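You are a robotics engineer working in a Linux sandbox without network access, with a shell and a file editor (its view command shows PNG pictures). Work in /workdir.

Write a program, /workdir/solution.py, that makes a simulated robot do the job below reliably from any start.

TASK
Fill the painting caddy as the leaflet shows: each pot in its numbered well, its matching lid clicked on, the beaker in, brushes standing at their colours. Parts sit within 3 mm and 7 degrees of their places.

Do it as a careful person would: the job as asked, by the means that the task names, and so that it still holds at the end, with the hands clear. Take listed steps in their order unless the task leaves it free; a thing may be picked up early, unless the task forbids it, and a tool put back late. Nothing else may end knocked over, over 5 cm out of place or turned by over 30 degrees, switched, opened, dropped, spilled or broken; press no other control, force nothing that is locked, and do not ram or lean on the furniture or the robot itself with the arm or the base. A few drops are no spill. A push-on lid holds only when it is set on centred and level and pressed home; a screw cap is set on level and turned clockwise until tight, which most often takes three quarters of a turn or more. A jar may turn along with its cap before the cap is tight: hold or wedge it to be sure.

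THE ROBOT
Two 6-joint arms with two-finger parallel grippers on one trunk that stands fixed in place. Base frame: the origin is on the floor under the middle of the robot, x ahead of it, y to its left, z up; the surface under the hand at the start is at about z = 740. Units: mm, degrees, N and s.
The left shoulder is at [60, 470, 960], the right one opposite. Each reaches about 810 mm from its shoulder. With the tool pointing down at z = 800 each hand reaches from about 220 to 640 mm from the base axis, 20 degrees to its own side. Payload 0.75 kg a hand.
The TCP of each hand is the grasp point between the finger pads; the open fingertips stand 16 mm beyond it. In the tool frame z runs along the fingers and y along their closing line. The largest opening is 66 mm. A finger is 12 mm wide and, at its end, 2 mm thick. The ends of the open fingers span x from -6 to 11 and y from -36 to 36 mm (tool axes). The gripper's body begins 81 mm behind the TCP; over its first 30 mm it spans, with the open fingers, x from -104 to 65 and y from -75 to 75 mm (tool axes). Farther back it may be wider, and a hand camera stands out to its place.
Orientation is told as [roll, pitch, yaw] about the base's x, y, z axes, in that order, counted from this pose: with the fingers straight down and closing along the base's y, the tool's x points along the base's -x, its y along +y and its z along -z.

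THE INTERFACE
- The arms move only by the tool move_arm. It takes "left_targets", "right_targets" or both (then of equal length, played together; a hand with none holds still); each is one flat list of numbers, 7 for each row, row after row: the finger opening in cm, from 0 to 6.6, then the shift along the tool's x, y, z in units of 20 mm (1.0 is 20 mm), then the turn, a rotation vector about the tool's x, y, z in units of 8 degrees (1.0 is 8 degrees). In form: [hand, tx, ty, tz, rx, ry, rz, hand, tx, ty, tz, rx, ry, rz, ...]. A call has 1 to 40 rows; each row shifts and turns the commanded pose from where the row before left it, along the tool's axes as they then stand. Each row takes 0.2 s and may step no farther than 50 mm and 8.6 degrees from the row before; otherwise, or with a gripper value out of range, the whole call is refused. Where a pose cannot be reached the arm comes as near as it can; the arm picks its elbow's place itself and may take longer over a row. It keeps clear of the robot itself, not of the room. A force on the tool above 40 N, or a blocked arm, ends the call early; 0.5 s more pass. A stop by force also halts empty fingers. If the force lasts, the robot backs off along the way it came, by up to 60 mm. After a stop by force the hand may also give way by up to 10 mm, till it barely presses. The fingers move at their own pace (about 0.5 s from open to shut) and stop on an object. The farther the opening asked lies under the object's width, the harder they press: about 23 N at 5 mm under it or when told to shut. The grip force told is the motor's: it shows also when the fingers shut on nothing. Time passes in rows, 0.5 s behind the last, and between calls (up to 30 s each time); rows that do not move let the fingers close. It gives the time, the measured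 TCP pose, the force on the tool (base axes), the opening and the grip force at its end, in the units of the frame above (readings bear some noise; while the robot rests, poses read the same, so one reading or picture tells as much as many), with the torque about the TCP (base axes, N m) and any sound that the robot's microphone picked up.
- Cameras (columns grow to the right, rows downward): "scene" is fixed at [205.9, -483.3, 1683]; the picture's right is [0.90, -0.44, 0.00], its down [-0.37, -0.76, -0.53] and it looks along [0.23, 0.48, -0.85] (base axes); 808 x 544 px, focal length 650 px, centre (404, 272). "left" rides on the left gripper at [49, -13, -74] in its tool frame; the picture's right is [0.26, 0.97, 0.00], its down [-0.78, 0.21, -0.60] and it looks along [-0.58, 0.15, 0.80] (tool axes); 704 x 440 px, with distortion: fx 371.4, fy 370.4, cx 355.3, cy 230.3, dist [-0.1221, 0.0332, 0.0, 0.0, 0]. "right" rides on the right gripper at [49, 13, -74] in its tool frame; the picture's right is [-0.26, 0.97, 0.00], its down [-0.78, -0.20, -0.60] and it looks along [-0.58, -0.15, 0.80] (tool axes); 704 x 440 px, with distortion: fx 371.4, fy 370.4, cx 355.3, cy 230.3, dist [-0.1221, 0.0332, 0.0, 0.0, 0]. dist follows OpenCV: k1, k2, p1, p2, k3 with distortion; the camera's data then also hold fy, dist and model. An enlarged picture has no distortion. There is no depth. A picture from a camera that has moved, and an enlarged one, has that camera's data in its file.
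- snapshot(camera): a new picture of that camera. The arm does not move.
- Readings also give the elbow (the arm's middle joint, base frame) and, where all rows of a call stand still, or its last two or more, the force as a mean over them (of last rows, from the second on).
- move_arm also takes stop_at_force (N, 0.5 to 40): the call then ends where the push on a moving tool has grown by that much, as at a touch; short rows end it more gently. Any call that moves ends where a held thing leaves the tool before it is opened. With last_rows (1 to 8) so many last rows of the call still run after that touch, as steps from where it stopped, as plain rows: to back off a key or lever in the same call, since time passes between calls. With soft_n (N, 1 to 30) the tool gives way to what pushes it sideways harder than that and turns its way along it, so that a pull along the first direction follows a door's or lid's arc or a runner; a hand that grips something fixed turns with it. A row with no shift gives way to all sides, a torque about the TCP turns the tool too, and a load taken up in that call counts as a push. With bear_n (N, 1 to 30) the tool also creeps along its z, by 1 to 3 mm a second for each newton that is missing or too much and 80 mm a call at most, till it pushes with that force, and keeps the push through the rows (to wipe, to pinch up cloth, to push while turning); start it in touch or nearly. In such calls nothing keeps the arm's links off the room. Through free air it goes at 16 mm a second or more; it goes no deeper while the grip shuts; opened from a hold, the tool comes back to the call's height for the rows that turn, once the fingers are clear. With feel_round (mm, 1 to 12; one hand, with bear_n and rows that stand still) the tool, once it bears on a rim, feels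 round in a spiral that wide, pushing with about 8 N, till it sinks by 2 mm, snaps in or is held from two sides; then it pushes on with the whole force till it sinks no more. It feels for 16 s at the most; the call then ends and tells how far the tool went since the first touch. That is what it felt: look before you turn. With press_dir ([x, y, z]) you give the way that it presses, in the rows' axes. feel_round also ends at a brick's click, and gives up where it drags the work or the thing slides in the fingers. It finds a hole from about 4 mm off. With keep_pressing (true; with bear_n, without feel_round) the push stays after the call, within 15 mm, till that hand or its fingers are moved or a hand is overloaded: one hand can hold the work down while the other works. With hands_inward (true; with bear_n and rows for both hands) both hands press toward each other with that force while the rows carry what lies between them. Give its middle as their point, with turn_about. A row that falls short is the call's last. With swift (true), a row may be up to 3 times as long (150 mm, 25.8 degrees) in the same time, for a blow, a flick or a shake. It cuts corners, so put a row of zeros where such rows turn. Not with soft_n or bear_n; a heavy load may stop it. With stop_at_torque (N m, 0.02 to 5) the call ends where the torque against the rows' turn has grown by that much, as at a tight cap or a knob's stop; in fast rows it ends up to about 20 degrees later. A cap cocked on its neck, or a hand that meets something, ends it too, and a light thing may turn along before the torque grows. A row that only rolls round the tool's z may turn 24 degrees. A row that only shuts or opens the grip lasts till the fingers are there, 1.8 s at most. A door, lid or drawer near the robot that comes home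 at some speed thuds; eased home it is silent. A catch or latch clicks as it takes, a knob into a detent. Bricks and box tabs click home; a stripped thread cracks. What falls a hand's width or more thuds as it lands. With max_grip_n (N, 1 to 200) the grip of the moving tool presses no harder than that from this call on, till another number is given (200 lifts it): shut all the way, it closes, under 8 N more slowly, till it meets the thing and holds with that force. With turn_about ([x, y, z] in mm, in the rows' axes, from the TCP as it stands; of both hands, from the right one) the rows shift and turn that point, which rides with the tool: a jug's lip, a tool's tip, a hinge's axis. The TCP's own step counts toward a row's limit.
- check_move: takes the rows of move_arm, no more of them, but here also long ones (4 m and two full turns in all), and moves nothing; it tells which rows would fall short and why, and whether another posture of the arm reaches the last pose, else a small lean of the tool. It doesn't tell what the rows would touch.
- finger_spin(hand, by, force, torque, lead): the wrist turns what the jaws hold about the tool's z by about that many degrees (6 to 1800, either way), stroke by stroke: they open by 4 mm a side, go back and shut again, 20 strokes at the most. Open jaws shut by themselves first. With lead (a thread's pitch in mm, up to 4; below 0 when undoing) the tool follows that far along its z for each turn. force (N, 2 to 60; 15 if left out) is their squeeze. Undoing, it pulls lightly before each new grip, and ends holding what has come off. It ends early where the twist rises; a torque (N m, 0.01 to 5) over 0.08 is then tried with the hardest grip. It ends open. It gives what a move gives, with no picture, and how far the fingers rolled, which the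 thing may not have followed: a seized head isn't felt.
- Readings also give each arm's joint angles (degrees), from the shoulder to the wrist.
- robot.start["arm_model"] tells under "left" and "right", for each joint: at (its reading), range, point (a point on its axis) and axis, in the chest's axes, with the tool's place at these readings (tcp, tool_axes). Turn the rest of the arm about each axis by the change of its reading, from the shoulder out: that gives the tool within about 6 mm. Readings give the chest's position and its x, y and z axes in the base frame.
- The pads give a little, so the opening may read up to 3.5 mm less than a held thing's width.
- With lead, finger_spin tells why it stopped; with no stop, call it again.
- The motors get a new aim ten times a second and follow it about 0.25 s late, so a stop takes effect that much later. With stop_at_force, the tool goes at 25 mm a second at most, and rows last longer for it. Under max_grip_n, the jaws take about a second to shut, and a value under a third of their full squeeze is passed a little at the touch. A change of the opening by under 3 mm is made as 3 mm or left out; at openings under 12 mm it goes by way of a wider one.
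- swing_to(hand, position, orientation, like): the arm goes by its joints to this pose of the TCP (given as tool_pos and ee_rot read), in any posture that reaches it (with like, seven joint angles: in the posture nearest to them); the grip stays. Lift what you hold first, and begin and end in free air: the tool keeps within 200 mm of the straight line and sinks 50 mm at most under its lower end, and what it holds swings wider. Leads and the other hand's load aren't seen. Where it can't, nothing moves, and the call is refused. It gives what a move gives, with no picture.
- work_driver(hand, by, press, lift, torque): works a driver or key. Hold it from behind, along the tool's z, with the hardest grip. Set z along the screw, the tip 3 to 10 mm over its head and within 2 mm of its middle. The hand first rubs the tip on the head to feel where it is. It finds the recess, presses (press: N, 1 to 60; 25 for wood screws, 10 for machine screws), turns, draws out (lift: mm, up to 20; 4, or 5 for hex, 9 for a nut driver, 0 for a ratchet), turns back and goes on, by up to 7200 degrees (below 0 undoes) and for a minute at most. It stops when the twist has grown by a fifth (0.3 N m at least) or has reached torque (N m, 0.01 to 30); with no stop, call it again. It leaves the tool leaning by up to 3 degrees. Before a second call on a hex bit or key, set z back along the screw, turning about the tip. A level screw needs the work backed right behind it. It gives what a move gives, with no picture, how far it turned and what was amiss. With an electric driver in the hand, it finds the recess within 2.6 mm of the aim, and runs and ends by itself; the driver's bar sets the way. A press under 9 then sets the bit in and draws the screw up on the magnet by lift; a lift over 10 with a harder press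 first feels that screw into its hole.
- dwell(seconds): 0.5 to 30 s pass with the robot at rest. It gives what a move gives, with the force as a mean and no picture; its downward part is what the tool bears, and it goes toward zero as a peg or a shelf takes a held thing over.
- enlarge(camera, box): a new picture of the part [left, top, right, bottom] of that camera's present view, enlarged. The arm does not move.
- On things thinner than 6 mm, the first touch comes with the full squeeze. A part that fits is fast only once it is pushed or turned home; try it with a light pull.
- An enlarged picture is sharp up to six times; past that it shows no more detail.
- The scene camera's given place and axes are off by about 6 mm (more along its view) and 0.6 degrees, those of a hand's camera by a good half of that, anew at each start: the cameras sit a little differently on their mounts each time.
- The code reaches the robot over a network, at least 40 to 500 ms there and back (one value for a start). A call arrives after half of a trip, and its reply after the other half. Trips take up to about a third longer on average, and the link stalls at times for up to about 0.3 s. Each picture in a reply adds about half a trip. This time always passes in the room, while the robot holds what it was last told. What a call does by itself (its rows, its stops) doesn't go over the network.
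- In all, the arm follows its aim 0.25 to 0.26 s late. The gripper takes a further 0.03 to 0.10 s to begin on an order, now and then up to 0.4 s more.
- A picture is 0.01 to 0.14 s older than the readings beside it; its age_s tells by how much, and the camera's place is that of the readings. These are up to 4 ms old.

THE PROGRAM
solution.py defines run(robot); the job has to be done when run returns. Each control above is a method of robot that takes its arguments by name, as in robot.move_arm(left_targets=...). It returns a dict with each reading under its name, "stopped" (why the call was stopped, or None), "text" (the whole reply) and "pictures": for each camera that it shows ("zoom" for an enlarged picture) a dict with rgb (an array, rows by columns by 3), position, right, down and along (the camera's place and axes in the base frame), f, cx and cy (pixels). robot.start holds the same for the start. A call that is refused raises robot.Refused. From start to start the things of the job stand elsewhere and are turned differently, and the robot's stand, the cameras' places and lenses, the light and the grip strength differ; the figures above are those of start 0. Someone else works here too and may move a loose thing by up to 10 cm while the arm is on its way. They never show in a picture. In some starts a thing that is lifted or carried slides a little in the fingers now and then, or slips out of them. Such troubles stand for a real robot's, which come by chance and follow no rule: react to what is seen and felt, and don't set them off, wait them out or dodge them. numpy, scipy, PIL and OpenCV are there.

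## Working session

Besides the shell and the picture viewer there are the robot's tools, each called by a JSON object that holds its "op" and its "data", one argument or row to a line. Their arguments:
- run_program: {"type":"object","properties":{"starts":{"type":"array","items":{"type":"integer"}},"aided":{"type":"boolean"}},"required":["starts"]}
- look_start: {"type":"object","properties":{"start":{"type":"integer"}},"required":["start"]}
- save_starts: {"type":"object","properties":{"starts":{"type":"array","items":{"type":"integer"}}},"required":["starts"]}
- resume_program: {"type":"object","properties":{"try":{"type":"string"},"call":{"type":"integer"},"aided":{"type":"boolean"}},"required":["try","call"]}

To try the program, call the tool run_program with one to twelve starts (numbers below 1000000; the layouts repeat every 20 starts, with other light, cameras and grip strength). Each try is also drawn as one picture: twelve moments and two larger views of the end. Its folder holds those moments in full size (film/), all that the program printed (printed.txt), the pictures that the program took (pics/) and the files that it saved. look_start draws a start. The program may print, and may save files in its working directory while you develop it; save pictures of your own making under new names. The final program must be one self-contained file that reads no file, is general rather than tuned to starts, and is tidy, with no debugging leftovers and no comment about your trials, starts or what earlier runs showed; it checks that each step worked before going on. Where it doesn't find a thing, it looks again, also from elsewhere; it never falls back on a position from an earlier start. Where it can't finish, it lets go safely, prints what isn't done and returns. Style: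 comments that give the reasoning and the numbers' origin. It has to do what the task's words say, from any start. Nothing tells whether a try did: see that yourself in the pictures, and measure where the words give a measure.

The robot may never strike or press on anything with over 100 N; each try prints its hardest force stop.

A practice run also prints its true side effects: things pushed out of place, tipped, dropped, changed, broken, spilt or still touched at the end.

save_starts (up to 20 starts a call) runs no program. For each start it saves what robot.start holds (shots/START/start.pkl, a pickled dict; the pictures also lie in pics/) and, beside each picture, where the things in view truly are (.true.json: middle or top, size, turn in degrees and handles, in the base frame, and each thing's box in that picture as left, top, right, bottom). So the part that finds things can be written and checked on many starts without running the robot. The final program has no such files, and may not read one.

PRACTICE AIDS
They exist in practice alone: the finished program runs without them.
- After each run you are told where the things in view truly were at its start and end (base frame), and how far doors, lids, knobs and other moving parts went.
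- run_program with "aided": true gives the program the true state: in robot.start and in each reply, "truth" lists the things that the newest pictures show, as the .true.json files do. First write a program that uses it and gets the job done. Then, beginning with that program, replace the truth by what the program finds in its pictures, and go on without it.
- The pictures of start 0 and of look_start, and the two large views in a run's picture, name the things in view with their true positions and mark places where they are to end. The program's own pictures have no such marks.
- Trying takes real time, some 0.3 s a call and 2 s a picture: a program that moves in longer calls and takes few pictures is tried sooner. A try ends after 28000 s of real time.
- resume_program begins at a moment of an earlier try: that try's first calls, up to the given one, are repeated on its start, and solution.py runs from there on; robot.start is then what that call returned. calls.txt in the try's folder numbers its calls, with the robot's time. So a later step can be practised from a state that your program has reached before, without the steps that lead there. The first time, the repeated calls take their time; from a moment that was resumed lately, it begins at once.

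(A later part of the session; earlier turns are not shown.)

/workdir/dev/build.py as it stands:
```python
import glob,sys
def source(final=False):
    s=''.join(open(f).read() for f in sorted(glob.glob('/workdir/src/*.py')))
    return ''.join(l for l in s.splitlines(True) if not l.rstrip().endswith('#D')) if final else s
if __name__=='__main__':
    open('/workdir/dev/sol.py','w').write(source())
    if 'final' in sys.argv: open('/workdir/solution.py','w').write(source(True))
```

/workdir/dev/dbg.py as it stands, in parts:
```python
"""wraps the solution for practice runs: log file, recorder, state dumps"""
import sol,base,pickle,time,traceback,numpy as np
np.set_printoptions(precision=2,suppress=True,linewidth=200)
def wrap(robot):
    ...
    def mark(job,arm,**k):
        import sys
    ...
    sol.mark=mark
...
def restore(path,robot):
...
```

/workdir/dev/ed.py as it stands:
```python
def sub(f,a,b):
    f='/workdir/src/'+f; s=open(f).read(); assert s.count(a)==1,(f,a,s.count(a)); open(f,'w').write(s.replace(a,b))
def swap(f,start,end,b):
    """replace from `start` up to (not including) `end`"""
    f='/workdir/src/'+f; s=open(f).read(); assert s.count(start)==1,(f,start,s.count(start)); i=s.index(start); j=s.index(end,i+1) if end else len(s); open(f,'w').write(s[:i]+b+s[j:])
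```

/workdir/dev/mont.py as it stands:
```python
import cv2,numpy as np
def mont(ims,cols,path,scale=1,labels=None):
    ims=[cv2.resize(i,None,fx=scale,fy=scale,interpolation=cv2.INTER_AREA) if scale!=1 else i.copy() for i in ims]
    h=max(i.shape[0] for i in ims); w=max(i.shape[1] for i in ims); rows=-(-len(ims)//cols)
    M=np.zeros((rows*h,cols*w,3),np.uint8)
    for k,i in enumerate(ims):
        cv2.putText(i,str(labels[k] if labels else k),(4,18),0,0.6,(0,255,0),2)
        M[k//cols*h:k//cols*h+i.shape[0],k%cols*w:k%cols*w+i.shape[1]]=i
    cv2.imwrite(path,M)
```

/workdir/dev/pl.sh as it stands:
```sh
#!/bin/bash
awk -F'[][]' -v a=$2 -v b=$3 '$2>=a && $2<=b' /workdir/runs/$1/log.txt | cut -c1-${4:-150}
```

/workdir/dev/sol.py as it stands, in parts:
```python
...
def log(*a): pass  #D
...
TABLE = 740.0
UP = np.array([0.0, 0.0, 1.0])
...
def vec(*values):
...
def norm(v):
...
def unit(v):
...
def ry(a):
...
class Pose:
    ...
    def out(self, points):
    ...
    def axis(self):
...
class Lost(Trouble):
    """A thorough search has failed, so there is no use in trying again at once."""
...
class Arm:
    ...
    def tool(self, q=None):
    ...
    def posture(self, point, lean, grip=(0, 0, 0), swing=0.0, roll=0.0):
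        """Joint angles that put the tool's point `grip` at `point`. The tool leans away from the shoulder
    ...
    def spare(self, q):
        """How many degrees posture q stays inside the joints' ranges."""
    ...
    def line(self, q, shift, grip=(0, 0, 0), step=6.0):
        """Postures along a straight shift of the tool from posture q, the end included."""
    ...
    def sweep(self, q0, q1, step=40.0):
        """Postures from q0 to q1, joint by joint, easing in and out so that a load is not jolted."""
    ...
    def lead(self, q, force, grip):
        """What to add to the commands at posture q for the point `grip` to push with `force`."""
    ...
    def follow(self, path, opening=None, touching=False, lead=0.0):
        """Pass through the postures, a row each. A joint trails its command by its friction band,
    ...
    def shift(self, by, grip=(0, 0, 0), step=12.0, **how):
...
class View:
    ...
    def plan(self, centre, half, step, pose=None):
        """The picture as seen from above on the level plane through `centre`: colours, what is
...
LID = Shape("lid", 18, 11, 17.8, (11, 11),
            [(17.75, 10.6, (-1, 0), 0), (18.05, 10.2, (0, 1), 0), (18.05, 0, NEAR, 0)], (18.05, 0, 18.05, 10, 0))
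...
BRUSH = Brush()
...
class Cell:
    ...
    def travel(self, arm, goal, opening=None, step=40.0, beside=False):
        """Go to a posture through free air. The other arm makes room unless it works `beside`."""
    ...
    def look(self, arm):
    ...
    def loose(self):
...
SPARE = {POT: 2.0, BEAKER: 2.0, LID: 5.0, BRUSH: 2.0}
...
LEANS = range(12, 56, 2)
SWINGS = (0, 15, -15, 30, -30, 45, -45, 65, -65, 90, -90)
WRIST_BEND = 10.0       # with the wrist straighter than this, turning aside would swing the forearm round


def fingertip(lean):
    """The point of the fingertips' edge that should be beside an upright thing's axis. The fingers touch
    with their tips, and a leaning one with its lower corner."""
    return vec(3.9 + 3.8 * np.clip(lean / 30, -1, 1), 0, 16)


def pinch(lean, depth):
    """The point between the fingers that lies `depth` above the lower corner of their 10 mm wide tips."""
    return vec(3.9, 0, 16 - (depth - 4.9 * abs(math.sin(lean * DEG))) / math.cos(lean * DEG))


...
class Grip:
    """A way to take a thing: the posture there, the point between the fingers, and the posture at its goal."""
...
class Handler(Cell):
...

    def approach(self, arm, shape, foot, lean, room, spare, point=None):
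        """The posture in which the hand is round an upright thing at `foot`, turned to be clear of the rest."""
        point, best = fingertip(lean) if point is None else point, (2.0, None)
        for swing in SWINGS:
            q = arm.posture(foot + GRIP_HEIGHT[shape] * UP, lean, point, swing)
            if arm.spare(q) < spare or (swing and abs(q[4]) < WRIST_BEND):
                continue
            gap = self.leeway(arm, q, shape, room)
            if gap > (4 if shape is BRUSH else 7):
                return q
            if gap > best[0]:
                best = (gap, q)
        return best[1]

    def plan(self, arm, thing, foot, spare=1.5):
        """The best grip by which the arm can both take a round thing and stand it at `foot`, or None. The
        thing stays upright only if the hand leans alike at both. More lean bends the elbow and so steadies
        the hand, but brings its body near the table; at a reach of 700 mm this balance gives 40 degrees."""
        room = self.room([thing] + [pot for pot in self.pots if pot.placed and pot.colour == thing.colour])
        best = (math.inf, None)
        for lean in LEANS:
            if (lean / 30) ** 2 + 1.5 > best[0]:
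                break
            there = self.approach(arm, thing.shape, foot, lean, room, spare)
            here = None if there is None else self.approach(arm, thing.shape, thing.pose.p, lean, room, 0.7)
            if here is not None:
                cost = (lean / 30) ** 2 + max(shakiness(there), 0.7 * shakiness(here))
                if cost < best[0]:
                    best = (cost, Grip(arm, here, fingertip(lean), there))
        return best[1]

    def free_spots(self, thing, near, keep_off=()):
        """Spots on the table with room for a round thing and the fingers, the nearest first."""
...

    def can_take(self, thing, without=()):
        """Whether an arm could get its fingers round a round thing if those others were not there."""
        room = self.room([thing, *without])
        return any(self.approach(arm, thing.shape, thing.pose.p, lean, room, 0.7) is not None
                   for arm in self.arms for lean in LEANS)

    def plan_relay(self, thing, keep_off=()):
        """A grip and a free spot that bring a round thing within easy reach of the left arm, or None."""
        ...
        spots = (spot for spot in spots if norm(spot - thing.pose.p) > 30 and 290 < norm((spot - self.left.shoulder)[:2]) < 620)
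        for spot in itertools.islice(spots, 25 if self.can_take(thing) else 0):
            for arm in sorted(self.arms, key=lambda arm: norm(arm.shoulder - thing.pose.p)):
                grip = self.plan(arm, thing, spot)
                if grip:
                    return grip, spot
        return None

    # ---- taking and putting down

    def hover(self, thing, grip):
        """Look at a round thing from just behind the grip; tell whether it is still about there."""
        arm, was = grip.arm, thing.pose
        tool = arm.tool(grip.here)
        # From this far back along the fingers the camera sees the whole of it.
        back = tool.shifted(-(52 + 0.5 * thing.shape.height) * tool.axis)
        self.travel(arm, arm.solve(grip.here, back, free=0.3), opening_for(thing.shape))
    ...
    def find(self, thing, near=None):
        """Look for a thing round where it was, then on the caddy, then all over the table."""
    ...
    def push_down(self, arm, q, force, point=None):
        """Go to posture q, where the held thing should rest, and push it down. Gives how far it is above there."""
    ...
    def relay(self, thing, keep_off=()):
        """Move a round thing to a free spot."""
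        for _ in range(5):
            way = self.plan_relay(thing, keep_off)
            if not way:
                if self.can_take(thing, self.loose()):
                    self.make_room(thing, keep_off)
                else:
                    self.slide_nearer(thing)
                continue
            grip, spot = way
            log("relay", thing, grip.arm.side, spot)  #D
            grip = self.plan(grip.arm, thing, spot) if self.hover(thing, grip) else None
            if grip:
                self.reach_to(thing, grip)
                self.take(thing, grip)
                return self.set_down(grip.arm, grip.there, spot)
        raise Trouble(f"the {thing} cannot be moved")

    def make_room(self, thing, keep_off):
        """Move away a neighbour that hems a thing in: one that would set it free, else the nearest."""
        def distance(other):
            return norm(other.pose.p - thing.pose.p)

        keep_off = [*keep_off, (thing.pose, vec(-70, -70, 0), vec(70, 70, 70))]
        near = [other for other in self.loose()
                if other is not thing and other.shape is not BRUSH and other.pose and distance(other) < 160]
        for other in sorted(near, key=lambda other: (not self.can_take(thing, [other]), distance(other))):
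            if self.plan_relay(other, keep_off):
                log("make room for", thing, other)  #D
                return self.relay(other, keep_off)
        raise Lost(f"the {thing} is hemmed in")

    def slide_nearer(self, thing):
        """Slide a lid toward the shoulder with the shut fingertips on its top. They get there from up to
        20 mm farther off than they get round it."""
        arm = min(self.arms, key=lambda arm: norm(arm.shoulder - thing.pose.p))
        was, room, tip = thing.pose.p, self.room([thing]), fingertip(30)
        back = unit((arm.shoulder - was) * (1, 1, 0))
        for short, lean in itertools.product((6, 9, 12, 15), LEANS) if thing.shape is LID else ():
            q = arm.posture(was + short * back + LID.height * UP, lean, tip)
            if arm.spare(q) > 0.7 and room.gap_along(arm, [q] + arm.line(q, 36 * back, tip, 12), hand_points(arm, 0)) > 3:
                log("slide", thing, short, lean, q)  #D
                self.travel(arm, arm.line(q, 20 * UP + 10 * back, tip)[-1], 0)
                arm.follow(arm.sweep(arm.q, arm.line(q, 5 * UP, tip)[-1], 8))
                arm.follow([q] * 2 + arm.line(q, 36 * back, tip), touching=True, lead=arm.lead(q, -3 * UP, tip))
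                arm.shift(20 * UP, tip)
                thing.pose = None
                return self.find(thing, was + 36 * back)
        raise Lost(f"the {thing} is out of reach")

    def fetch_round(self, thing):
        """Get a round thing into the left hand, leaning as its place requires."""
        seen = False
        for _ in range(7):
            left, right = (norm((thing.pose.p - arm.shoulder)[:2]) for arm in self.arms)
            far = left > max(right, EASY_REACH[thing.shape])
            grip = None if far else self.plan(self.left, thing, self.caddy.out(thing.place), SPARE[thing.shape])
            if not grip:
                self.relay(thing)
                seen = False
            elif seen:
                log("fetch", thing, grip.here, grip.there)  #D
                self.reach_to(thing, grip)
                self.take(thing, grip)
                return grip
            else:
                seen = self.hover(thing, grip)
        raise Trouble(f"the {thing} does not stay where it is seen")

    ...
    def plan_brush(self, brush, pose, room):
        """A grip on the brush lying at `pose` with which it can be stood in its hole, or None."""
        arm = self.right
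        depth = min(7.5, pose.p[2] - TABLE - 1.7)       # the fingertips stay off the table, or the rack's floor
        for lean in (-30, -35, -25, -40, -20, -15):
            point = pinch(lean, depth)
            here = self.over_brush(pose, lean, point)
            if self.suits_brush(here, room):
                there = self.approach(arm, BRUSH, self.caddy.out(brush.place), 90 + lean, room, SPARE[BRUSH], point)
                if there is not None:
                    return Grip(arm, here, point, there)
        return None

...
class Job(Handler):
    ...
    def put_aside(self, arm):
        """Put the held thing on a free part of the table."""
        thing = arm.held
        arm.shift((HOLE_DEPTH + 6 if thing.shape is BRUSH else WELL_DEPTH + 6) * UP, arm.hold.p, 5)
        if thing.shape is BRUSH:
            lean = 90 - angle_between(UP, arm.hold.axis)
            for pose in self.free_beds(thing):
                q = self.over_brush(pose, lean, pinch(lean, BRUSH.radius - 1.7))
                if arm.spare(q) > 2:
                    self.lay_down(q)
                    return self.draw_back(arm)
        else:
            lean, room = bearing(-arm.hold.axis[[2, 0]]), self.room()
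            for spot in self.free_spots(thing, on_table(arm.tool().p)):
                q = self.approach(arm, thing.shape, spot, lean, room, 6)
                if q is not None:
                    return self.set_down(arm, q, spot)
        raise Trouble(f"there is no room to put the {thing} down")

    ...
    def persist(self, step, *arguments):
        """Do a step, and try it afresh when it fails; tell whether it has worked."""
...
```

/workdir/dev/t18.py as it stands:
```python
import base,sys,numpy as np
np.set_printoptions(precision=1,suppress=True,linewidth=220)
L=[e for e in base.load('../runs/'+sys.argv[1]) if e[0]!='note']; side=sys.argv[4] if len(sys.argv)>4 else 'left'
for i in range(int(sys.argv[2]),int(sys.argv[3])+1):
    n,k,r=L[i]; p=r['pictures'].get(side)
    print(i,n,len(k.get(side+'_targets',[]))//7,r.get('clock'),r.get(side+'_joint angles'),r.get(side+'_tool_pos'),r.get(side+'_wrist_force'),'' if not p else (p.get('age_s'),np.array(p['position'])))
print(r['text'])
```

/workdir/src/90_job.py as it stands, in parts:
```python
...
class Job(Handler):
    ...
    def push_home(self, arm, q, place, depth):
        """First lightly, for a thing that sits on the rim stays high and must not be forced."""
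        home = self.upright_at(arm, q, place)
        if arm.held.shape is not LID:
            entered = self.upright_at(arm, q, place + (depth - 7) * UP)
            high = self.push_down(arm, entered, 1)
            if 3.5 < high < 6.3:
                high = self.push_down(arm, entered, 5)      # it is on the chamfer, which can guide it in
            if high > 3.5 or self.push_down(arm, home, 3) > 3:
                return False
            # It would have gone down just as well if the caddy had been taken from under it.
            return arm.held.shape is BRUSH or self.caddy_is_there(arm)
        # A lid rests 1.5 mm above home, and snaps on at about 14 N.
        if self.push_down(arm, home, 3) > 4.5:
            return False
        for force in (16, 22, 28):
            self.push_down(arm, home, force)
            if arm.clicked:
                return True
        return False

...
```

```bash
cd /workdir/dev; cat > e11.py <<'E'
import dbg,sol,traceback,time
def resume(robot,path,names):
    robot=dbg.wrap(robot); J=dbg.restore('/workdir/runs/'+path+'.job',robot); sol.dump=dbg.dump
    try:
        for t in J.things:
            if str(t) in names: sol.log('RESULT',t,J.persist(J.fit_in,t))
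    except Exception: sol.log('FAILED',traceback.format_exc())
E
cat > ../solution.py <<'E'
import sys; sys.path.insert(0,'/workdir/dev'); from e11 import resume
def run(robot): resume(robot,'023_start1077/yellow_lid',['orange lid'])
E
grep -n "^27[4-9]\|^ *27[4-9]" ../runs/023_start1077/calls.txt | cut -c1-150
```

```text
274:274 394.3 s snapshot
275:275 396.1 s move_arm
276:276 396.2 s snapshot
277:277 399.2 s move_arm
278:278 402.9 s move_arm
279:279 403.0 s snapshot
```

{"op": "resume_program", "data": {
  "try": "023_start1077",
  "call": 276
}}

```text
start 1077: the program ran to its end; ended at 652 s after 131 calls; force stops 0; side effects: none; picture: runs/026_start1077/film.png
truly, at the start (base frame, mm): painting caddy middle [577.0, 86.0, 764.0], turned -87.0 degrees; yellow paint pot middle [557.0, 388.0, 758.0], turned -51.0 degrees; orange paint pot middle [432.0, 444.0, 758.0], turned -76.0 degrees; red paint pot middle [595.0, 538.0, 758.0], turned -18.0 degrees; pink paint pot middle [389.0, 277.0, 758.0], turned -138.0 degrees; purple paint pot middle [466.0, 508.0, 758.0], turned -79.0 degrees; blue paint pot middle [534.0, 462.0, 758.0], turned -72.0 degrees; green paint pot middle [455.0, 349.0, 758.0], turned -114.0 degrees; black paint pot middle [452.0, 236.0, 758.0], turned -108.0 degrees; rinse beaker middle [761.0, 356.0, 775.0], turned -63.0 degrees; teal class brush middle [558.0, -319.0, 756.0], turned -90.0 degrees; white class brush middle [557.0, -363.0, 756.0], turned -90.0 degrees; orange class brush middle [558.0, -274.0, 756.0], turned -90.0 degrees; yellow pot lid middle [514.0, -210.0, 745.0], turned -96.0 degrees; orange pot lid middle [674.0, -130.0, 745.0], turned -86.0 degrees; red pot lid middle [401.0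, -128.0, 745.0], turned -106.0 degrees
truly, at the end (base frame, mm): painting caddy middle [577.0, 86.0, 764.0], turned -87.0 degrees; yellow paint pot middle [611.0, 217.0, 774.0], turned -67.0 degrees; orange paint pot middle [615.0, 160.0, 774.0], turned -116.0 degrees; red paint pot middle [619.0, 104.0, 774.0], turned -60.0 degrees; pink paint pot middle [621.0, 49.0, 774.0], turned -158.0 degrees; purple paint pot middle [544.0, 213.0, 774.0], turned -112.0 degrees; blue paint pot middle [548.0, 157.0, 774.0], turned -104.0 degrees; green paint pot middle [551.0, 101.0, 774.0], turned -136.0 degrees; black paint pot middle [554.0, 45.0, 774.0], turned -119.0 degrees; rinse beaker middle [761.0, 356.0, 775.0], turned -63.0 degrees; teal class brush middle [558.0, -319.0, 756.0], turned -90.0 degrees; white class brush middle [557.0, -363.0, 756.0], turned -90.0 degrees; orange class brush middle [558.0, -274.0, 756.0], turned -90.0 degrees; yellow pot lid middle [611.0, 217.0, 790.0], turned -72.0 degrees; orange pot lid middle [734.0, -146.0, 745.0], turned -89.0 degrees; red pot lid middle [401.0, -128.0, 745.0], turned -106.0 degrees
A step has not worked: the orange lid cannot be moved.
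```

```bash
cd /workdir/dev; ./pl.sh 026_start1077 0 45 170; python3 t18.py 026_start1077 4 16 right | cut -c1-200 | head -14
```

```text
[0] ===== orange lid
[0] relay orange lid right [400.   0. 740.]
[3]   hover 34 74 [-4.03 -1.31  0.58] yellow
[5]   seen green lid [ 610.1  -137.49  739.53] 70 70 295 [ 0.25  0.44 -0.14]
[5]   seen purple lid [ 669.38 -221.9   739.82] 71 73 317 [ 0.23  0.54 -0.09]
[5]   seen orange lid [ 735.9  -147.59  739.96] 71 73 355 
[5]   seen pink lid [ 602.55 -211.96  739.83] 64 68 288 [ 0.41  0.39 -0.25]
[5] slide orange lid 6 54 [25.5  68.93 46.31  0.   10.77 -0.  ]
[11]   seen purple lid [ 669.23 -221.95  740.  ] 71 72 302 [-0.15 -0.05  0.18]
[11]   seen green lid [ 610.14 -137.35  739.24] 70 71 291 [ 0.04  0.14 -0.29]
[11]   seen orange lid [ 735.7  -147.71  739.96] 70 73 347 
[11] slide orange lid 6 54 [25.5  68.86 46.45  0.   10.69  0.  ]
[17]   seen green lid [ 609.86 -137.    739.37] 71 71 287 [-0.28  0.35  0.13]
[17]   seen purple lid [ 669.04 -221.6   740.1 ] 72 72 299 [-0.19  0.34  0.1 ]
[17]   seen orange lid [ 735.43 -147.39  739.86] 72 73 343 
[17] slide orange lid 6 54 [25.53 68.84 46.51 -0.   10.65  0.  ]
[23]   seen green lid [ 609.66 -137.42  739.49] 71 71 285 [-0.19 -0.42  0.12]
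[23]   seen purple lid [ 668.92 -222.05  739.92] 72 72 297 [-0.12 -0.45 -0.18]
[23]   seen orange lid [ 734.95 -148.01  739.98] 70 73 341 
[23] slide orange lid 6 54 [25.5  68.62 46.95  0.   10.43  0.  ]
[29]   seen purple lid [ 669.36 -222.01  740.04] 72 72 296 [0.43 0.04 0.12]
[29]   seen green lid [ 610.15 -137.36  739.55] 71 71 285 [0.49 0.06 0.05]
[29]   seen orange lid [ 735.7  -147.88  739.82] 70 73 341 
[29] TROUBLE the orange lid cannot be moved
[32] ===== orange lid
[32] slide orange lid 6 54 [25.49 68.86 46.49  0.   10.66  0.  ]
[38]   seen orange lid [ 734.8  -148.22  739.76] 71 73 344 
[38] slide orange lid 6 54 [25.49 68.59 47.07  0.   10.34  0.  ]
[44]   seen orange lid [ 734.17 -148.35  739.7 ] 68 73 344 
[44] slide orange lid 6 54 [25.51 68.41 47.45  0.   10.14 -0.  ]
4 move_arm 9 405.7 [30.1, 48.9, 0.0, 33.3, 1.4, 89.0, 2.6] [570.5, -167.8, 955.5] [4.8, 3.0, -1.7] 
5 snapshot 0 None None None None (0.042, array([ 512.5, -185.6, 1021.5]))
6 move_arm 11 409.7 [25.1, 64.0, 0.0, 52.5, 2.5, 9.6, 1.4] [716.6, -161.4, 786.3] [1.1, 2.0, 2.9] 
7 move_arm 6 411.6 [25.1, 68.8, 0.0, 45.8, -0.3, 12.3, 4.2] [724.4, -158.3, 767.9] [-15.0, -7.5, 4.5] 
8 move_arm 9 414.0 [25.1, 61.6, 0.0, 64.0, 1.3, 1.2, 2.7] [690.3, -174.7, 756.0] [11.9, 6.5, -6.8] 
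9 move_arm 3 415.3 [25.1, 59.0, 0.0, 65.5, 1.5, 2.3, 2.4] [689.7, -175.4, 774.3] [13.1, 6.0, -6.5] 
10 move_arm 10 418.0 [26.8, 43.9, 0.0, 44.1, 1.2, 80.2, 2.3] [586.3, -200.1, 950.1] [-3.5, -2.0, -4.1] 
11 snapshot 0 None None None None (0.041, array([ 524. , -215.6, 1013. ]))
12 move_arm 10 421.8 [25.3, 64.2, 0.0, 52.3, 0.9, 9.3, 3.5] [716.9, -159.2, 786.7] [1.7, 2.7, 3.5] 
13 move_arm 6 423.7 [25.0, 68.8, 0.0, 45.8, 2.7, 12.1, 1.4] [724.1, -157.6, 768.1] [-16.5, -5.8, 5.2] 
14 move_arm 9 426.1 [25.2, 61.6, 0.0, 63.8, -0.6, 1.8, 4.1] [690.1, -173.8, 756.2] [12.5, 5.6, -5.6] 
15 move_arm 3 427.4 [25.2, 59.5, 0.0, 64.5, -3.2, 3.4, 6.5] [690.1, -174.2, 772.1] [12.0, 6.1, -6.9] 
16 move_arm 10 430.0 [27.0, 45.3, 0.0, 41.9, 1.2, 81.4, 2.8] [587.8, -196.1, 948.0] [-2.6, -1.8, -4.0] 
clock: 430.0
```

```bash
cd /workdir/dev; cat > ../solution.py <<'E'
import sys; sys.path.insert(0,'/workdir/dev')
import dbg,sol
from sol import *
def run(robot):
    robot=dbg.wrap(robot); J=dbg.restore('/workdir/runs/023_start1077/yellow_lid.job',robot); log=sol.log
    thing=J.lids[1]; grip,spot=J.plan_relay(thing); J.hover(thing,grip); arm=J.right
    for force,short in((8,6),(8,12),(5,9)):
        was,tip=thing.pose.p,fingertip(30); back=unit((arm.shoulder-was)*(1,1,0))
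        for lean in LEANS:
            q=arm.posture(was+short*back+LID.height*UP,lean,tip)
            if arm.spare(q)>.7: break
        J.travel(arm,arm.line(q,20*UP+10*back,tip)[-1],0)
        arm.follow(arm.sweep(arm.q,arm.line(q,5*UP,tip)[-1],8))
        J.push_down(arm,q,force,tip); J.look(arm)
        for k,p in enumerate(arm.line(q,30*back,tip)):
            arm.follow([p],touching=True,lead=arm.lead(q,-force*UP,tip)); log(k,arm.tool().out(tip)-was,arm.force)
        J.look(arm)
        arm.shift(20*UP,tip); thing.pose=None; J.find(thing,was); log('MOVED',force,short,lean,thing.pose.p-was)
E
```

```text
(no output)
```

{"op": "resume_program", "data": {
  "try": "023_start1077",
  "call": 276
}}

```text
start 1077: the program ran to its end; ended at 456 s after 44 calls; force stops 0; side effects: none; picture: runs/027_start1077/film.png
truly, at the start (base frame, mm): painting caddy middle [577.0, 86.0, 764.0], turned -87.0 degrees; yellow paint pot middle [557.0, 388.0, 758.0], turned -51.0 degrees; orange paint pot middle [432.0, 444.0, 758.0], turned -76.0 degrees; red paint pot middle [595.0, 538.0, 758.0], turned -18.0 degrees; pink paint pot middle [389.0, 277.0, 758.0], turned -138.0 degrees; purple paint pot middle [466.0, 508.0, 758.0], turned -79.0 degrees; blue paint pot middle [534.0, 462.0, 758.0], turned -72.0 degrees; green paint pot middle [455.0, 349.0, 758.0], turned -114.0 degrees; black paint pot middle [452.0, 236.0, 758.0], turned -108.0 degrees; rinse beaker middle [761.0, 356.0, 775.0], turned -63.0 degrees; teal class brush middle [558.0, -319.0, 756.0], turned -90.0 degrees; white class brush middle [557.0, -363.0, 756.0], turned -90.0 degrees; orange class brush middle [558.0, -274.0, 756.0], turned -90.0 degrees; yellow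 pot lid middle [514.0, -210.0, 745.0], turned -96.0 degrees; orange pot lid middle [674.0, -130.0, 745.0], turned -86.0 degrees; red pot lid middle [401.0, -128.0, 745.0], turned -106.0 degrees
truly, at the end (base frame, mm): painting caddy middle [577.0, 86.0, 764.0], turned -87.0 degrees; yellow paint pot middle [611.0, 217.0, 774.0], turned -67.0 degrees; orange paint pot middle [615.0, 160.0, 774.0], turned -116.0 degrees; red paint pot middle [619.0, 104.0, 774.0], turned -60.0 degrees; pink paint pot middle [621.0, 49.0, 774.0], turned -158.0 degrees; purple paint pot middle [544.0, 213.0, 774.0], turned -112.0 degrees; blue paint pot middle [548.0, 157.0, 774.0], turned -104.0 degrees; green paint pot middle [551.0, 101.0, 774.0], turned -136.0 degrees; black paint pot middle [554.0, 45.0, 774.0], turned -119.0 degrees; rinse beaker middle [761.0, 356.0, 775.0], turned -63.0 degrees; teal class brush middle [558.0, -319.0, 756.0], turned -90.0 degrees; white class brush middle [557.0, -363.0, 756.0], turned -90.0 degrees; orange class brush middle [558.0, -274.0, 756.0], turned -90.0 degrees; yellow pot lid middle [611.0, 217.0, 790.0], turned -72.0 degrees; orange pot lid middle [739.0, -144.0, 745.0], turned -89.0 degrees; pink pot lid middle [603.0, -210.0, 745.0], turned -101.0 degrees
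```

```bash
cd /workdir/dev; grep -v seen ../runs/027_start1077/log.txt | cut -c1-150; python3 show.py 027_start1077 run 3 0.7
```

```text
[3]   hover 35 74 [-4.   -1.62  0.64] yellow
[8]   pushed 8 [1.01 0.05 2.01] [-6.5 -2.4  9.2] 0.0 False
[10] 0 [-10.15  -4.04  13.02] [11.6  6.2  3.3]
[11] 1 [-20.21  -8.46   5.67] [3.2 1.1 0.7]
[12] 2 [-25.42 -11.14   2.44] [12.6  4.6 -3.3]
[13] 3 [-31.25 -13.95   2.23] [13.8  5.7 -1.7]
[14] 4 [-36.35 -16.29   2.44] [13.7  6.4 -2.6]
[18] MOVED 8 6 54 [1.53 1.43 0.05]
[21]   pushed 8 [1.06 0.29 1.68] [-8.9 -3.2 12.5] 0.0 False
[23] 0 [-17.4   -9.06   8.72] [8.3 4.5 2.9]
[24] 1 [-24.65 -12.14   2.32] [15.5  7.5 -1.9]
[25] 2 [-30.44 -14.93   2.22] [14.   7.  -2.1]
[26] 3 [-35.68 -17.37   2.21] [14.1  4.4 -2.6]
[27] 4 [-41.71 -19.71   2.4 ] [13.7  5.5 -1.4]
[31] MOVED 8 12 52 [ 0.74  0.61 -0.05]
[34]   pushed 5 [1.56 0.09 2.12] [-12.2  -4.2   7.9] 0.0 False
[36] 0 [-13.75  -6.74  12.98] [12.9  7.   0. ]
[37] 1 [-22.5  -11.05   2.24] [14.6  7.5 -4.2]
[38] 2 [-27.95 -13.7    2.36] [15.   6.6 -4.4]
[39] 3 [-33.52 -16.23   2.35] [13.9  4.4 -5.3]
[40] 4 [-37.98 -17.99   2.48] [13.7  5.3 -4.8]
[44] MOVED 5 9 54 [ 0.09 -0.17  0.19]
```

View /workdir/tmp/m.png

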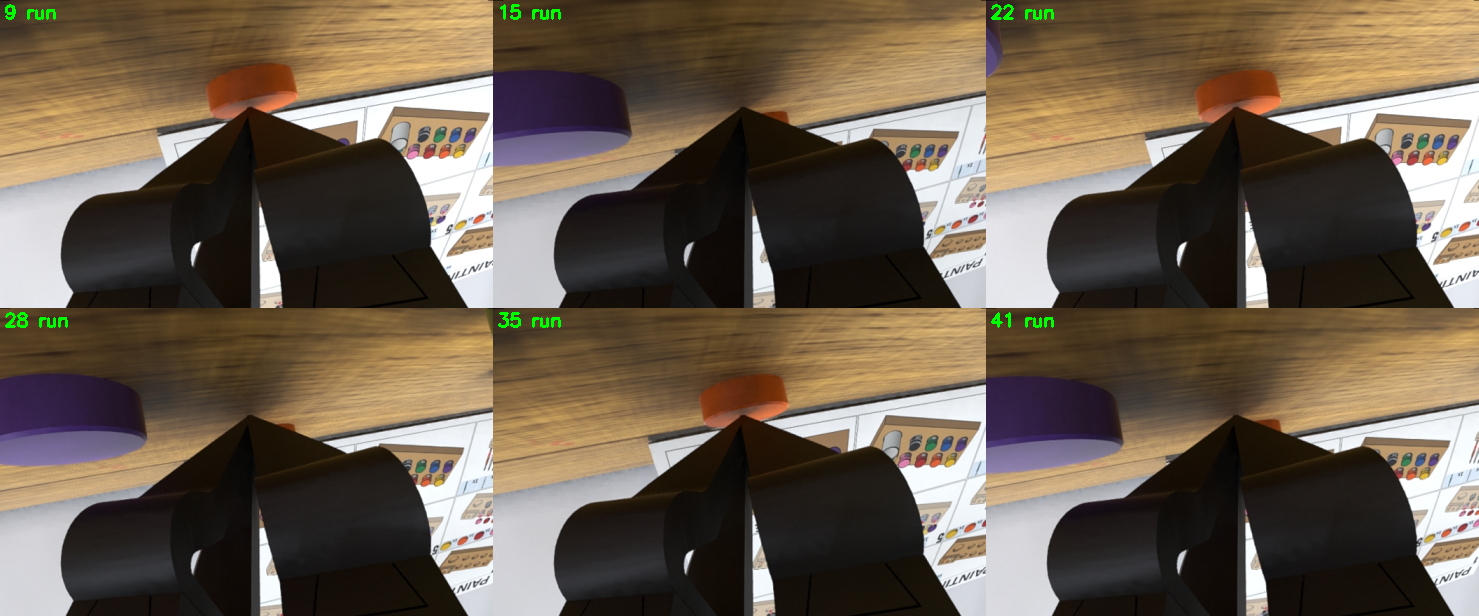

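```bash
cd /workdir/dev; cat > e.py <<'E'
from ed import *
swap('80_job.py','''    def slide_nearer(''','''    def fetch_round(''','')
swap('80_job.py','''def fingertip(lean):''','''def pinch(''','''def fingertip(lean, short=0):
    """The point of the tool that should be on an upright thing's axis. The fingers touch with their tips,
    and a leaning one with its lower corner; that may stay `short` of the axis."""
    return vec(3.9 + 3.8 * np.clip(lean / 30, -1, 1), 0, 16) + short * ry(lean - 90)[:, 2]


''')
sub('80_job.py','''WRIST_BEND = 10.0 ''','''# A thing beyond reach can be taken short of its middle: leaning far, the fingertips' upper corners lie 6 mm
# ahead of the lower ones, and 6 mm more put the contact at 20 degrees, where the pads still hold.
SHORTS = (0, 6, 12)
WRIST_BEND = 10.0 ''')
sub('80_job.py','''    def approach(self, arm, shape, foot, lean, room, spare, point=None):
''','''    def approach(self, arm, shape, foot, lean, point, room, spare):
''')
sub('80_job.py','''        point, best = fingertip(lean) if point is None else point, (2.0, None)
''','''        best = (2.0, None)
''')
sub('80_job.py','''    def plan(self, arm, thing, foot, spare=1.5):''','''    def plan(self, arm, thing, foot, spare=1.5, short=0):''')
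sub('80_job.py','''            there = self.approach(arm, thing.shape, foot, lean, room, spare)
            here = None if there is None else self.approach(arm, thing.shape, thing.pose.p, lean, room, 0.7)
''','''            point = fingertip(lean, short)
            there = self.approach(arm, thing.shape, foot, lean, point, room, spare)
            here = None if there is None else self.approach(arm, thing.shape, thing.pose.p, lean, point, room, 0.7)
''')
sub('80_job.py','''Grip(arm, here, fingertip(lean), there))''','''Grip(arm, here, point, there))''')
swap('80_job.py','''    def can_take(''','''    # ---- taking and putting down''','''    def can_take(self, thing, without=(), shorts=SHORTS):
        """Whether an arm could get its fingers round a round thing if those others were not there."""
        room = self.room([thing, *without])
        return any(self.approach(arm, thing.shape, thing.pose.p, lean, fingertip(lean, short), room, 0.7) is not None
                   for short in shorts for arm in self.arms for lean in LEANS)

    def plan_relay(self, thing, keep_off=()):
        """A grip, how short it is, and a free spot that bring a round thing within easy reach of the left
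        arm; or None."""
        for short in SHORTS:
            spots = (spot for spot in self.free_spots(thing, vec(400, np.clip(thing.pose.p[1], 0, 500), TABLE), keep_off)
                     if norm(spot - thing.pose.p) > 30 and 290 < norm((spot - self.left.shoulder)[:2]) < 620)
            for spot in itertools.islice(spots, 25 if self.can_take(thing, shorts=[short]) else 0):
                for arm in sorted(self.arms, key=lambda arm: norm(arm.shoulder - thing.pose.p)):
                    grip = self.plan(arm, thing, spot, short=short)
                    if grip:
                        return grip, short, spot
        return None

''')
sub('80_job.py','''                if self.can_take(thing, self.loose()):
                    self.make_room(thing, keep_off)
                else:
                    self.slide_nearer(thing)
                continue
            grip, spot = way
            log("relay", thing, grip.arm.side, spot)  #D
            grip = self.plan(grip.arm, thing, spot) if self.hover(thing, grip) else None
''','''                self.make_room(thing, keep_off)
                continue
            grip, short, spot = way
            log("relay", thing, grip.arm.side, spot, short)  #D
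            grip = self.plan(grip.arm, thing, spot, short=short) if self.hover(thing, grip) else None
''')
sub('80_job.py','''        keep_off = [*keep_off, (thing''','''        if not self.can_take(thing, self.loose()):
            raise Lost(f"the {thing} is out of reach")
        keep_off = [*keep_off, (thing''')
sub('80_job.py','''90 + lean, room, SPARE[BRUSH], point)''','''90 + lean, point, room, SPARE[BRUSH])''')
sub('90_job.py','''self.approach(arm, thing.shape, spot, lean, room, 6)''','''self.approach(arm, thing.shape, spot, lean, fingertip(lean), room, 6)''')
E
python3 e.py; python3 build.py; python3 -c "
from sol import *
print(fingertip(54,10)-fingertip(54), (ry(180-54))@(fingertip(54,10)-fingertip(54)))"
cat > ../solution.py <<'E'
import sys; sys.path.insert(0,'/workdir/dev'); from e11 import resume
import sol
sol.SHORTS=(12,)
def run(robot): resume(robot,'023_start1077/yellow_lid',['orange lid'])
E
```

```text
[-5.87785252  0.          8.09016994] [1.00000000e+01 0.00000000e+00 2.06890531e-15]
```

{"op": "resume_program", "data": {
  "try": "023_start1077",
  "call": 276
}}

```text
start 1077: the program ran to its end; ended at 459 s after 42 calls; force stops 0; side effects: none; picture: runs/028_start1077/film.png
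truly, at the start (base frame, mm): painting caddy middle [577.0, 86.0, 764.0], turned -87.0 degrees; yellow paint pot middle [557.0, 388.0, 758.0], turned -51.0 degrees; orange paint pot middle [432.0, 444.0, 758.0], turned -76.0 degrees; red paint pot middle [595.0, 538.0, 758.0], turned -18.0 degrees; pink paint pot middle [389.0, 277.0, 758.0], turned -138.0 degrees; purple paint pot middle [466.0, 508.0, 758.0], turned -79.0 degrees; blue paint pot middle [534.0, 462.0, 758.0], turned -72.0 degrees; green paint pot middle [455.0, 349.0, 758.0], turned -114.0 degrees; black paint pot middle [452.0, 236.0, 758.0], turned -108.0 degrees; rinse beaker middle [761.0, 356.0, 775.0], turned -63.0 degrees; teal class brush middle [558.0, -319.0, 756.0], turned -90.0 degrees; white class brush middle [557.0, -363.0, 756.0], turned -90.0 degrees; orange class brush middle [558.0, -274.0, 756.0], turned -90.0 degrees; yellow pot lid middle [514.0, -210.0, 745.0], turned -96.0 degrees; orange pot lid middle [674.0, -130.0, 745.0], turned -86.0 degrees; red pot lid middle [401.0, -128.0, 745.0], turned -106.0 degrees
truly, at the end (base frame, mm): painting caddy middle [577.0, 86.0, 764.0], turned -87.0 degrees; yellow paint pot middle [611.0, 217.0, 774.0], turned -67.0 degrees; orange paint pot middle [615.0, 161.0, 774.0], turned -115.0 degrees; red paint pot middle [619.0, 104.0, 774.0], turned -60.0 degrees; pink paint pot middle [621.0, 49.0, 774.0], turned -158.0 degrees; purple paint pot middle [544.0, 213.0, 774.0], turned -112.0 degrees; blue paint pot middle [548.0, 157.0, 774.0], turned -104.0 degrees; green paint pot middle [551.0, 101.0, 774.0], turned -136.0 degrees; black paint pot middle [554.0, 45.0, 774.0], turned -119.0 degrees; rinse beaker middle [761.0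, 356.0, 775.0], turned -63.0 degrees; teal class brush middle [558.0, -319.0, 756.0], turned -90.0 degrees; white class brush middle [557.0, -363.0, 756.0], turned -90.0 degrees; orange class brush middle [558.0, -274.0, 756.0], turned -90.0 degrees; yellow pot lid middle [611.0, 217.0, 790.0], turned -72.0 degrees; orange pot lid middle [615.0, 161.0, 790.0], turned -38.0 degrees; red pot lid middle [401.0, -128.0, 745.0], turned -106.0 degrees
```

```bash
cd /workdir/dev; cut -c1-150 ../runs/028_start1077/log.txt; python3 show.py 028_start1077 'reach_to|set_down' 3 0.6; time python3 p3.py 1 0 2>&1 | cut -c1-200
```

```text
[0] ===== orange lid
[0] relay orange lid right [400.   0. 740.] 12
[3]   hover 72 74 [0.05 0.47 0.25] orange
[5]   close 74 74 [ 0.14 -0.04  0.26  0.05 -0.14 -0.  ]
[8]   shut [-0.01  0.17  0.38] 33.1
[11]   hold 48 52 0 0 [ 0.39  0.16  0.54  0.55 -0.92  0.  ] 33.1
[13]   pushed 1.5 [0.38 0.7  0.11] [-2.8 -4.4  3.8] 33.1 False
[19]   hover 67 72 [-0.01  1.31 -1.43] orange
[19] fetch orange lid [-53.99  46.35  81.06   0.    28.59  -0.  ] [-29.31  52.75  58.14   0.    45.11  -0.  ]
[21]   close 65 71 [ 0.12  0.14  0.08 -0.02  0.01  0.  ]
[26]   shut [-0.3   0.7  -0.16] 34.9
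[29]   hold 49 55 0 0 [-0.54  0.41  0.16  0.26 -0.19 -0.  ] 34.9
[29]   caddy_in 14 14 [ 0.36 -0.1   0.2  -0.03 -0.01  0.05]
[29]   pot 52 55 [ 0.71 -0.45  0.15]
[34]   ready [ 0.22  0.24 -0.61]
[35]   pushed 3 [0.66 0.14 0.99] [-8.8  4.   5.4] 34.9 False
[36]   pushed 16 [1.07 0.2  0.32] [-6.9  3.8 17.3] 34.9 False
[37]   pushed 22 [0.24 0.57 0.8 ] [-1.8  2.1 15.3] 34.9 False
[38] HEARD snap STOP None []
[38]   pushed 28 [-0.08  0.8  -0.6 ] [-1.6  1.9 19.7] 34.9 True
[42]   caddy_in 29 30 [ 0.17 -0.03 -0.01 -0.03 -0.06  0.03]
[42]   check orange lid 68 72 [ 0.33  0.04  0.24  0.18 -0.02  0.  ] orange
[42] RESULT orange lid True
0 0 [] 2s
1 0 [] 2s
2 0 [] 2s
3 0 [] 2s
4 0 [] 2s
5 0 [] 2s
6 0 [] 2s
7 0 [] 2s
8 0 [] 2s
9 0 [] 2s
10 0 [] 2s
11 0 [] 2s
12 0 [] 2s
13 0 [] 2s
14 0 [] 2s
15 0 [] 2s
16 0 [] 2s
17 0 [] 2s
18 0 [] 2s
19 0 [] 2s
real	0m38.889s
user	0m39.050s
sys	0m0.025s
```

View /workdir/tmp/m.png

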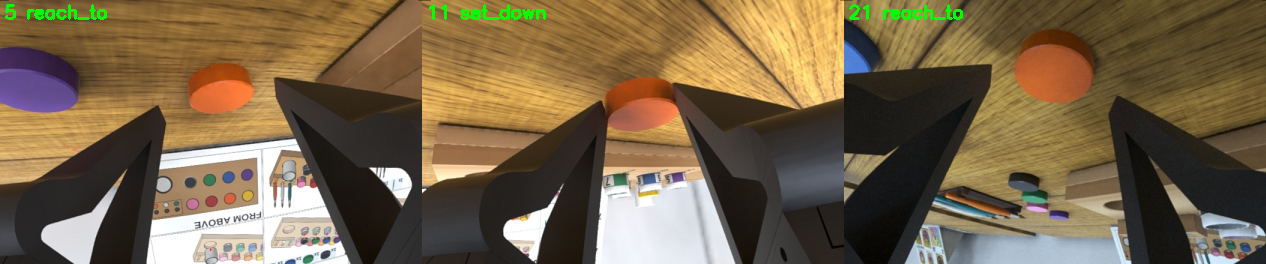

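```bash
cd /workdir/dev; cat ../runs/017*/log.txt ../runs/018*/log.txt ../runs/023*/log.txt | grep -E "pushed (16|22|28) " | awk '{print $3,$NF}' | sort | uniq -c; grep -hE "pushed 28 " ../runs/017*/log.txt ../runs/018*/log.txt ../runs/023*/log.txt | head -20;  cat ../runs/017*/log.txt ../runs/018*/log.txt ../runs/023*/log.txt | grep -E "pushed (16|22|28) " | sed 's/[][]/ /g' | awk '{print $9}' | sort -n | awk '{a[NR]=$1} END{print a[1],a[int(NR*.1)],a[int(NR/2)],a[int(NR*.9)],a[NR]}'
```

```text
     77 16 False
    129 16 True
     38 22 False
     39 22 True
      1 28 False
     37 28 True
[386]   pushed 28 [-1.04  1.82 -7.32] [-8.5  6.2 26.3] 35.3 True
[425]   pushed 28 [-0.64  0.52 -1.98] [ 4.1 -3.1 17.7] 35.0 True
[583]   pushed 28 [-0.87  1.64 -3.42] [-2.2  3.4 18. ] 34.8 True
[328]   pushed 28 [-0.63  1.08 -2.03] [-4.   1.9 19.9] 35.0 True
[476]   pushed 28 [-0.34  1.42 -1.37] [ 6.2 -3.4 19.5] 34.7 True
[353]   pushed 28 [-0.22  0.68 -4.49] [-12.4   5.5  27. ] 35.0 True
[415]   pushed 28 [-1.22  1.3  -6.59] [-6.1  5.  25.5] 35.6 True
[458]   pushed 28 [-0.07  0.46 -0.61] [ 0.9 -1.3 19.8] 35.0 True
[582]   pushed 28 [-0.42  1.25 -7.61] [-7.9  6.3 24.6] 35.3 True
[267]   pushed 28 [-0.22  0.27 -3.82] [-4.2  2.8 24.5] 35.5 True
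[426]   pushed 28 [-0.9  -0.22 -6.32] [-1.8 -0.2 24.4] 35.0 True
[439]   pushed 28 [ 0.34  0.31 -1.18] [-13.5  11.5  30.3] 35.0 True
[477]   pushed 28 [ 0.74 -0.05 -0.83] [-12.9  11.4  30.5] 35.0 True
[293]   pushed 28 [-0.36  0.5  -0.04] [-8.1  3.4 28.6] 34.8 True
[471]   pushed 28 [-0.16  0.04 -0.5 ] [ 4.3 -3.3 19.2] 35.2 True
[516]   pushed 28 [-0.7   0.37 -0.57] [-2.5  2.3 17.8] 35.2 True
[326]   pushed 28 [ 0.51  0.78 -2.42] [-11.6   7.   27.7] 35.1 True
[393]   pushed 28 [ 0.66  0.4  -0.44] [-4.6  4.7 29.5] 34.8 True
[436]   pushed 28 [ 0.07  0.79 -1.58] [-7.9  2.9 27.9] 35.4 True
[533]   pushed 28 [ 0.14  0.6  -0.61] [-7.3  6.4 27.7] 35.1 True
7.8 11.3 18.2 22. 30.5
```

```bash
cd /workdir/dev; grep -B9 -A14 -E "pushed 28 .*False" ../runs/017*/log.txt ../runs/018*/log.txt ../runs/023*/log.txt | cut -c9-170; grep -h -B4 -E "pushed 28 .*-[67]\.[0-9]*\] " ../runs/017*/log.txt | cut -c1-120 | head -24
```

```text
018_start2019/log.txt-[1182]   shut [-0.27  0.69 -0.49] 35.1
018_start2019/log.txt-[1185]   hold 49 51 0 0 [-0.34  0.24  0.4  -0.43 -0.21  0.  ] 35.1
018_start2019/log.txt-[1185]   caddy_in 130 135 [-0.7   1.74  0.04  0.05  0.15  0.17]
018_start2019/log.txt-[1185]   pot 10 41 [ 0.06  0.31 -0.1 ]
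018_start2019/log.txt-[1189] INJECT pink lid ready [628.67  51.3  794.99]
018_start2019/log.txt-[1191]   ready [ 0.11  0.37 -0.13]
018_start2019/log.txt-[1192]   pushed 3 [-1.37  3.46 -4.09] [-5.4  5.8 17. ] 30.4 False
018_start2019/log.txt-[1193]   pushed 16 [-1.56  3.49 -4.08] [-4.3  3.8 19.1] 30.4 False
018_start2019/log.txt-[1194]   pushed 22 [-1.65  3.58 -3.98] [ 0.3  0.4 23.4] 30.4 False
018_start2019/log.txt:[1195]   pushed 28 [-1.64  3.58 -4.08] [ 2.3  0.  29.1] 30.4 False
018_start2019/log.txt-[1198]   hold 27 61 -3 -16 [-0.09  2.33 -8.4  -0.78 -2.87 -0.  ] 30.4
018_start2019/log.txt-[1198] TROUBLE the pink lid is not in the fingers as it should be
018_start2019/log.txt-[1202]   hold 28 62 -3 -16 [ 0.05  1.4  -8.59 -0.77 -3.04 -0.  ] 30.4
018_start2019/log.txt-[1202] TROUBLE in recovery the pink lid is not in the fingers as it should be
018_start2019/log.txt-[1206]   hold 29 62 -3 -16 [-1.43  1.8  -7.9  -1.53 -2.11  0.  ] 30.4
018_start2019/log.txt-[1206] TROUBLE in recovery the pink lid is not in the fingers as it should be
018_start2019/log.txt-[1210]   hold 20 57 -3 -16 [-1.32  1.66 -6.44  0.08  3.4  -0.  ] 30.4
018_start2019/log.txt-[1210] TROUBLE in recovery the pink lid is not in the fingers as it should be
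018_start2019/log.txt-[1213] ===== pink lid
018_start2019/log.txt-[1215]   seen green pot [478.44 138.55 740.15] 98 103 311 [-2.15 -0.87 -0.12]
018_start2019/log.txt-[1263] TROUBLE the pink lid is not to be seen
018_start2019/log.txt-[1266] ===== pink lid
018_start2019/log.txt-[1270]   seen pink lid [475.22  45.73 739.63] 59 75 436 
018_start2019/log.txt-[1272]   hover 21 72 [ 2.27  0.06 -0.02] None
[383]   pushed 3 [ 0.49 -0.5   1.  ] [-10.9   6.7   7.1] 35.3 False
[384]   pushed 16 [ 1.36 -0.56  0.09] [ 1.5 -1.5 16.3] 35.3 False
[385]   pushed 22 [-0.53  0.87 -0.02] [11.6 -8.  12.9] 35.3 False
[386] HEARD snap STOP None []
[386]   pushed 28 [-1.04  1.82 -7.32] [-8.5  6.2 26.3] 35.3 True
--
[412]   pushed 3 [ 1.11 -0.35  1.11] [-8.3  7.1  6. ] 35.3 False
[413]   pushed 16 [ 0.97 -0.26  0.71] [11.3 -6.8  9.7] 35.3 False
[414]   pushed 22 [-0.54  0.71  0.21] [-2.   1.9 16. ] 35.3 False
[415] HEARD snap STOP None []
[415]   pushed 28 [-1.22  1.3  -6.59] [-6.1  5.  25.5] 35.6 True
--
[579]   pushed 3 [0.97 0.01 1.14] [-5.8  4.8  6.2] 35.3 False
[580]   pushed 16 [ 0.83 -0.06  0.75] [ 2.9 -1.4  9.2] 35.3 False
[581]   pushed 22 [0.3  0.27 0.44] [ 8.8 -6.6 14.7] 35.3 False
[582] HEARD snap STOP None []
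[582]   pushed 28 [-0.42  1.25 -7.61] [-7.9  6.3 24.6] 35.3 True
--
[423]   pushed 3 [ 0.88 -0.66  1.03] [-1.8  0.8  5.3] 35.2 False
[424]   pushed 16 [ 1.19 -0.48  0.37] [-2.1  1.2 17.6] 35.2 False
[425]   pushed 22 [ 0.89 -0.37  0.43] [ 6.2 -4.2 16.3] 35.2 False
[426] HEARD snap STOP None []
[426]   pushed 28 [-0.9  -0.22 -6.32] [-1.8 -0.2 24.4] 35.0 True
```

```bash
cd /workdir/dev; python3 - <<'E'
from ed import *
sub('90_job.py','for force in (16, 22, 28):','for force in (16, 22, 28, 33):')
E
python3 build.py; echo "import sys; sys.path.insert(0,'/workdir/dev'); from e9 import run" > ../solution.py; df -h /workdir | tail -1; du -sh ../runs
```

```text
/dev/vda        252G  8.2G   73G  11% /
6.1G	../runs
```

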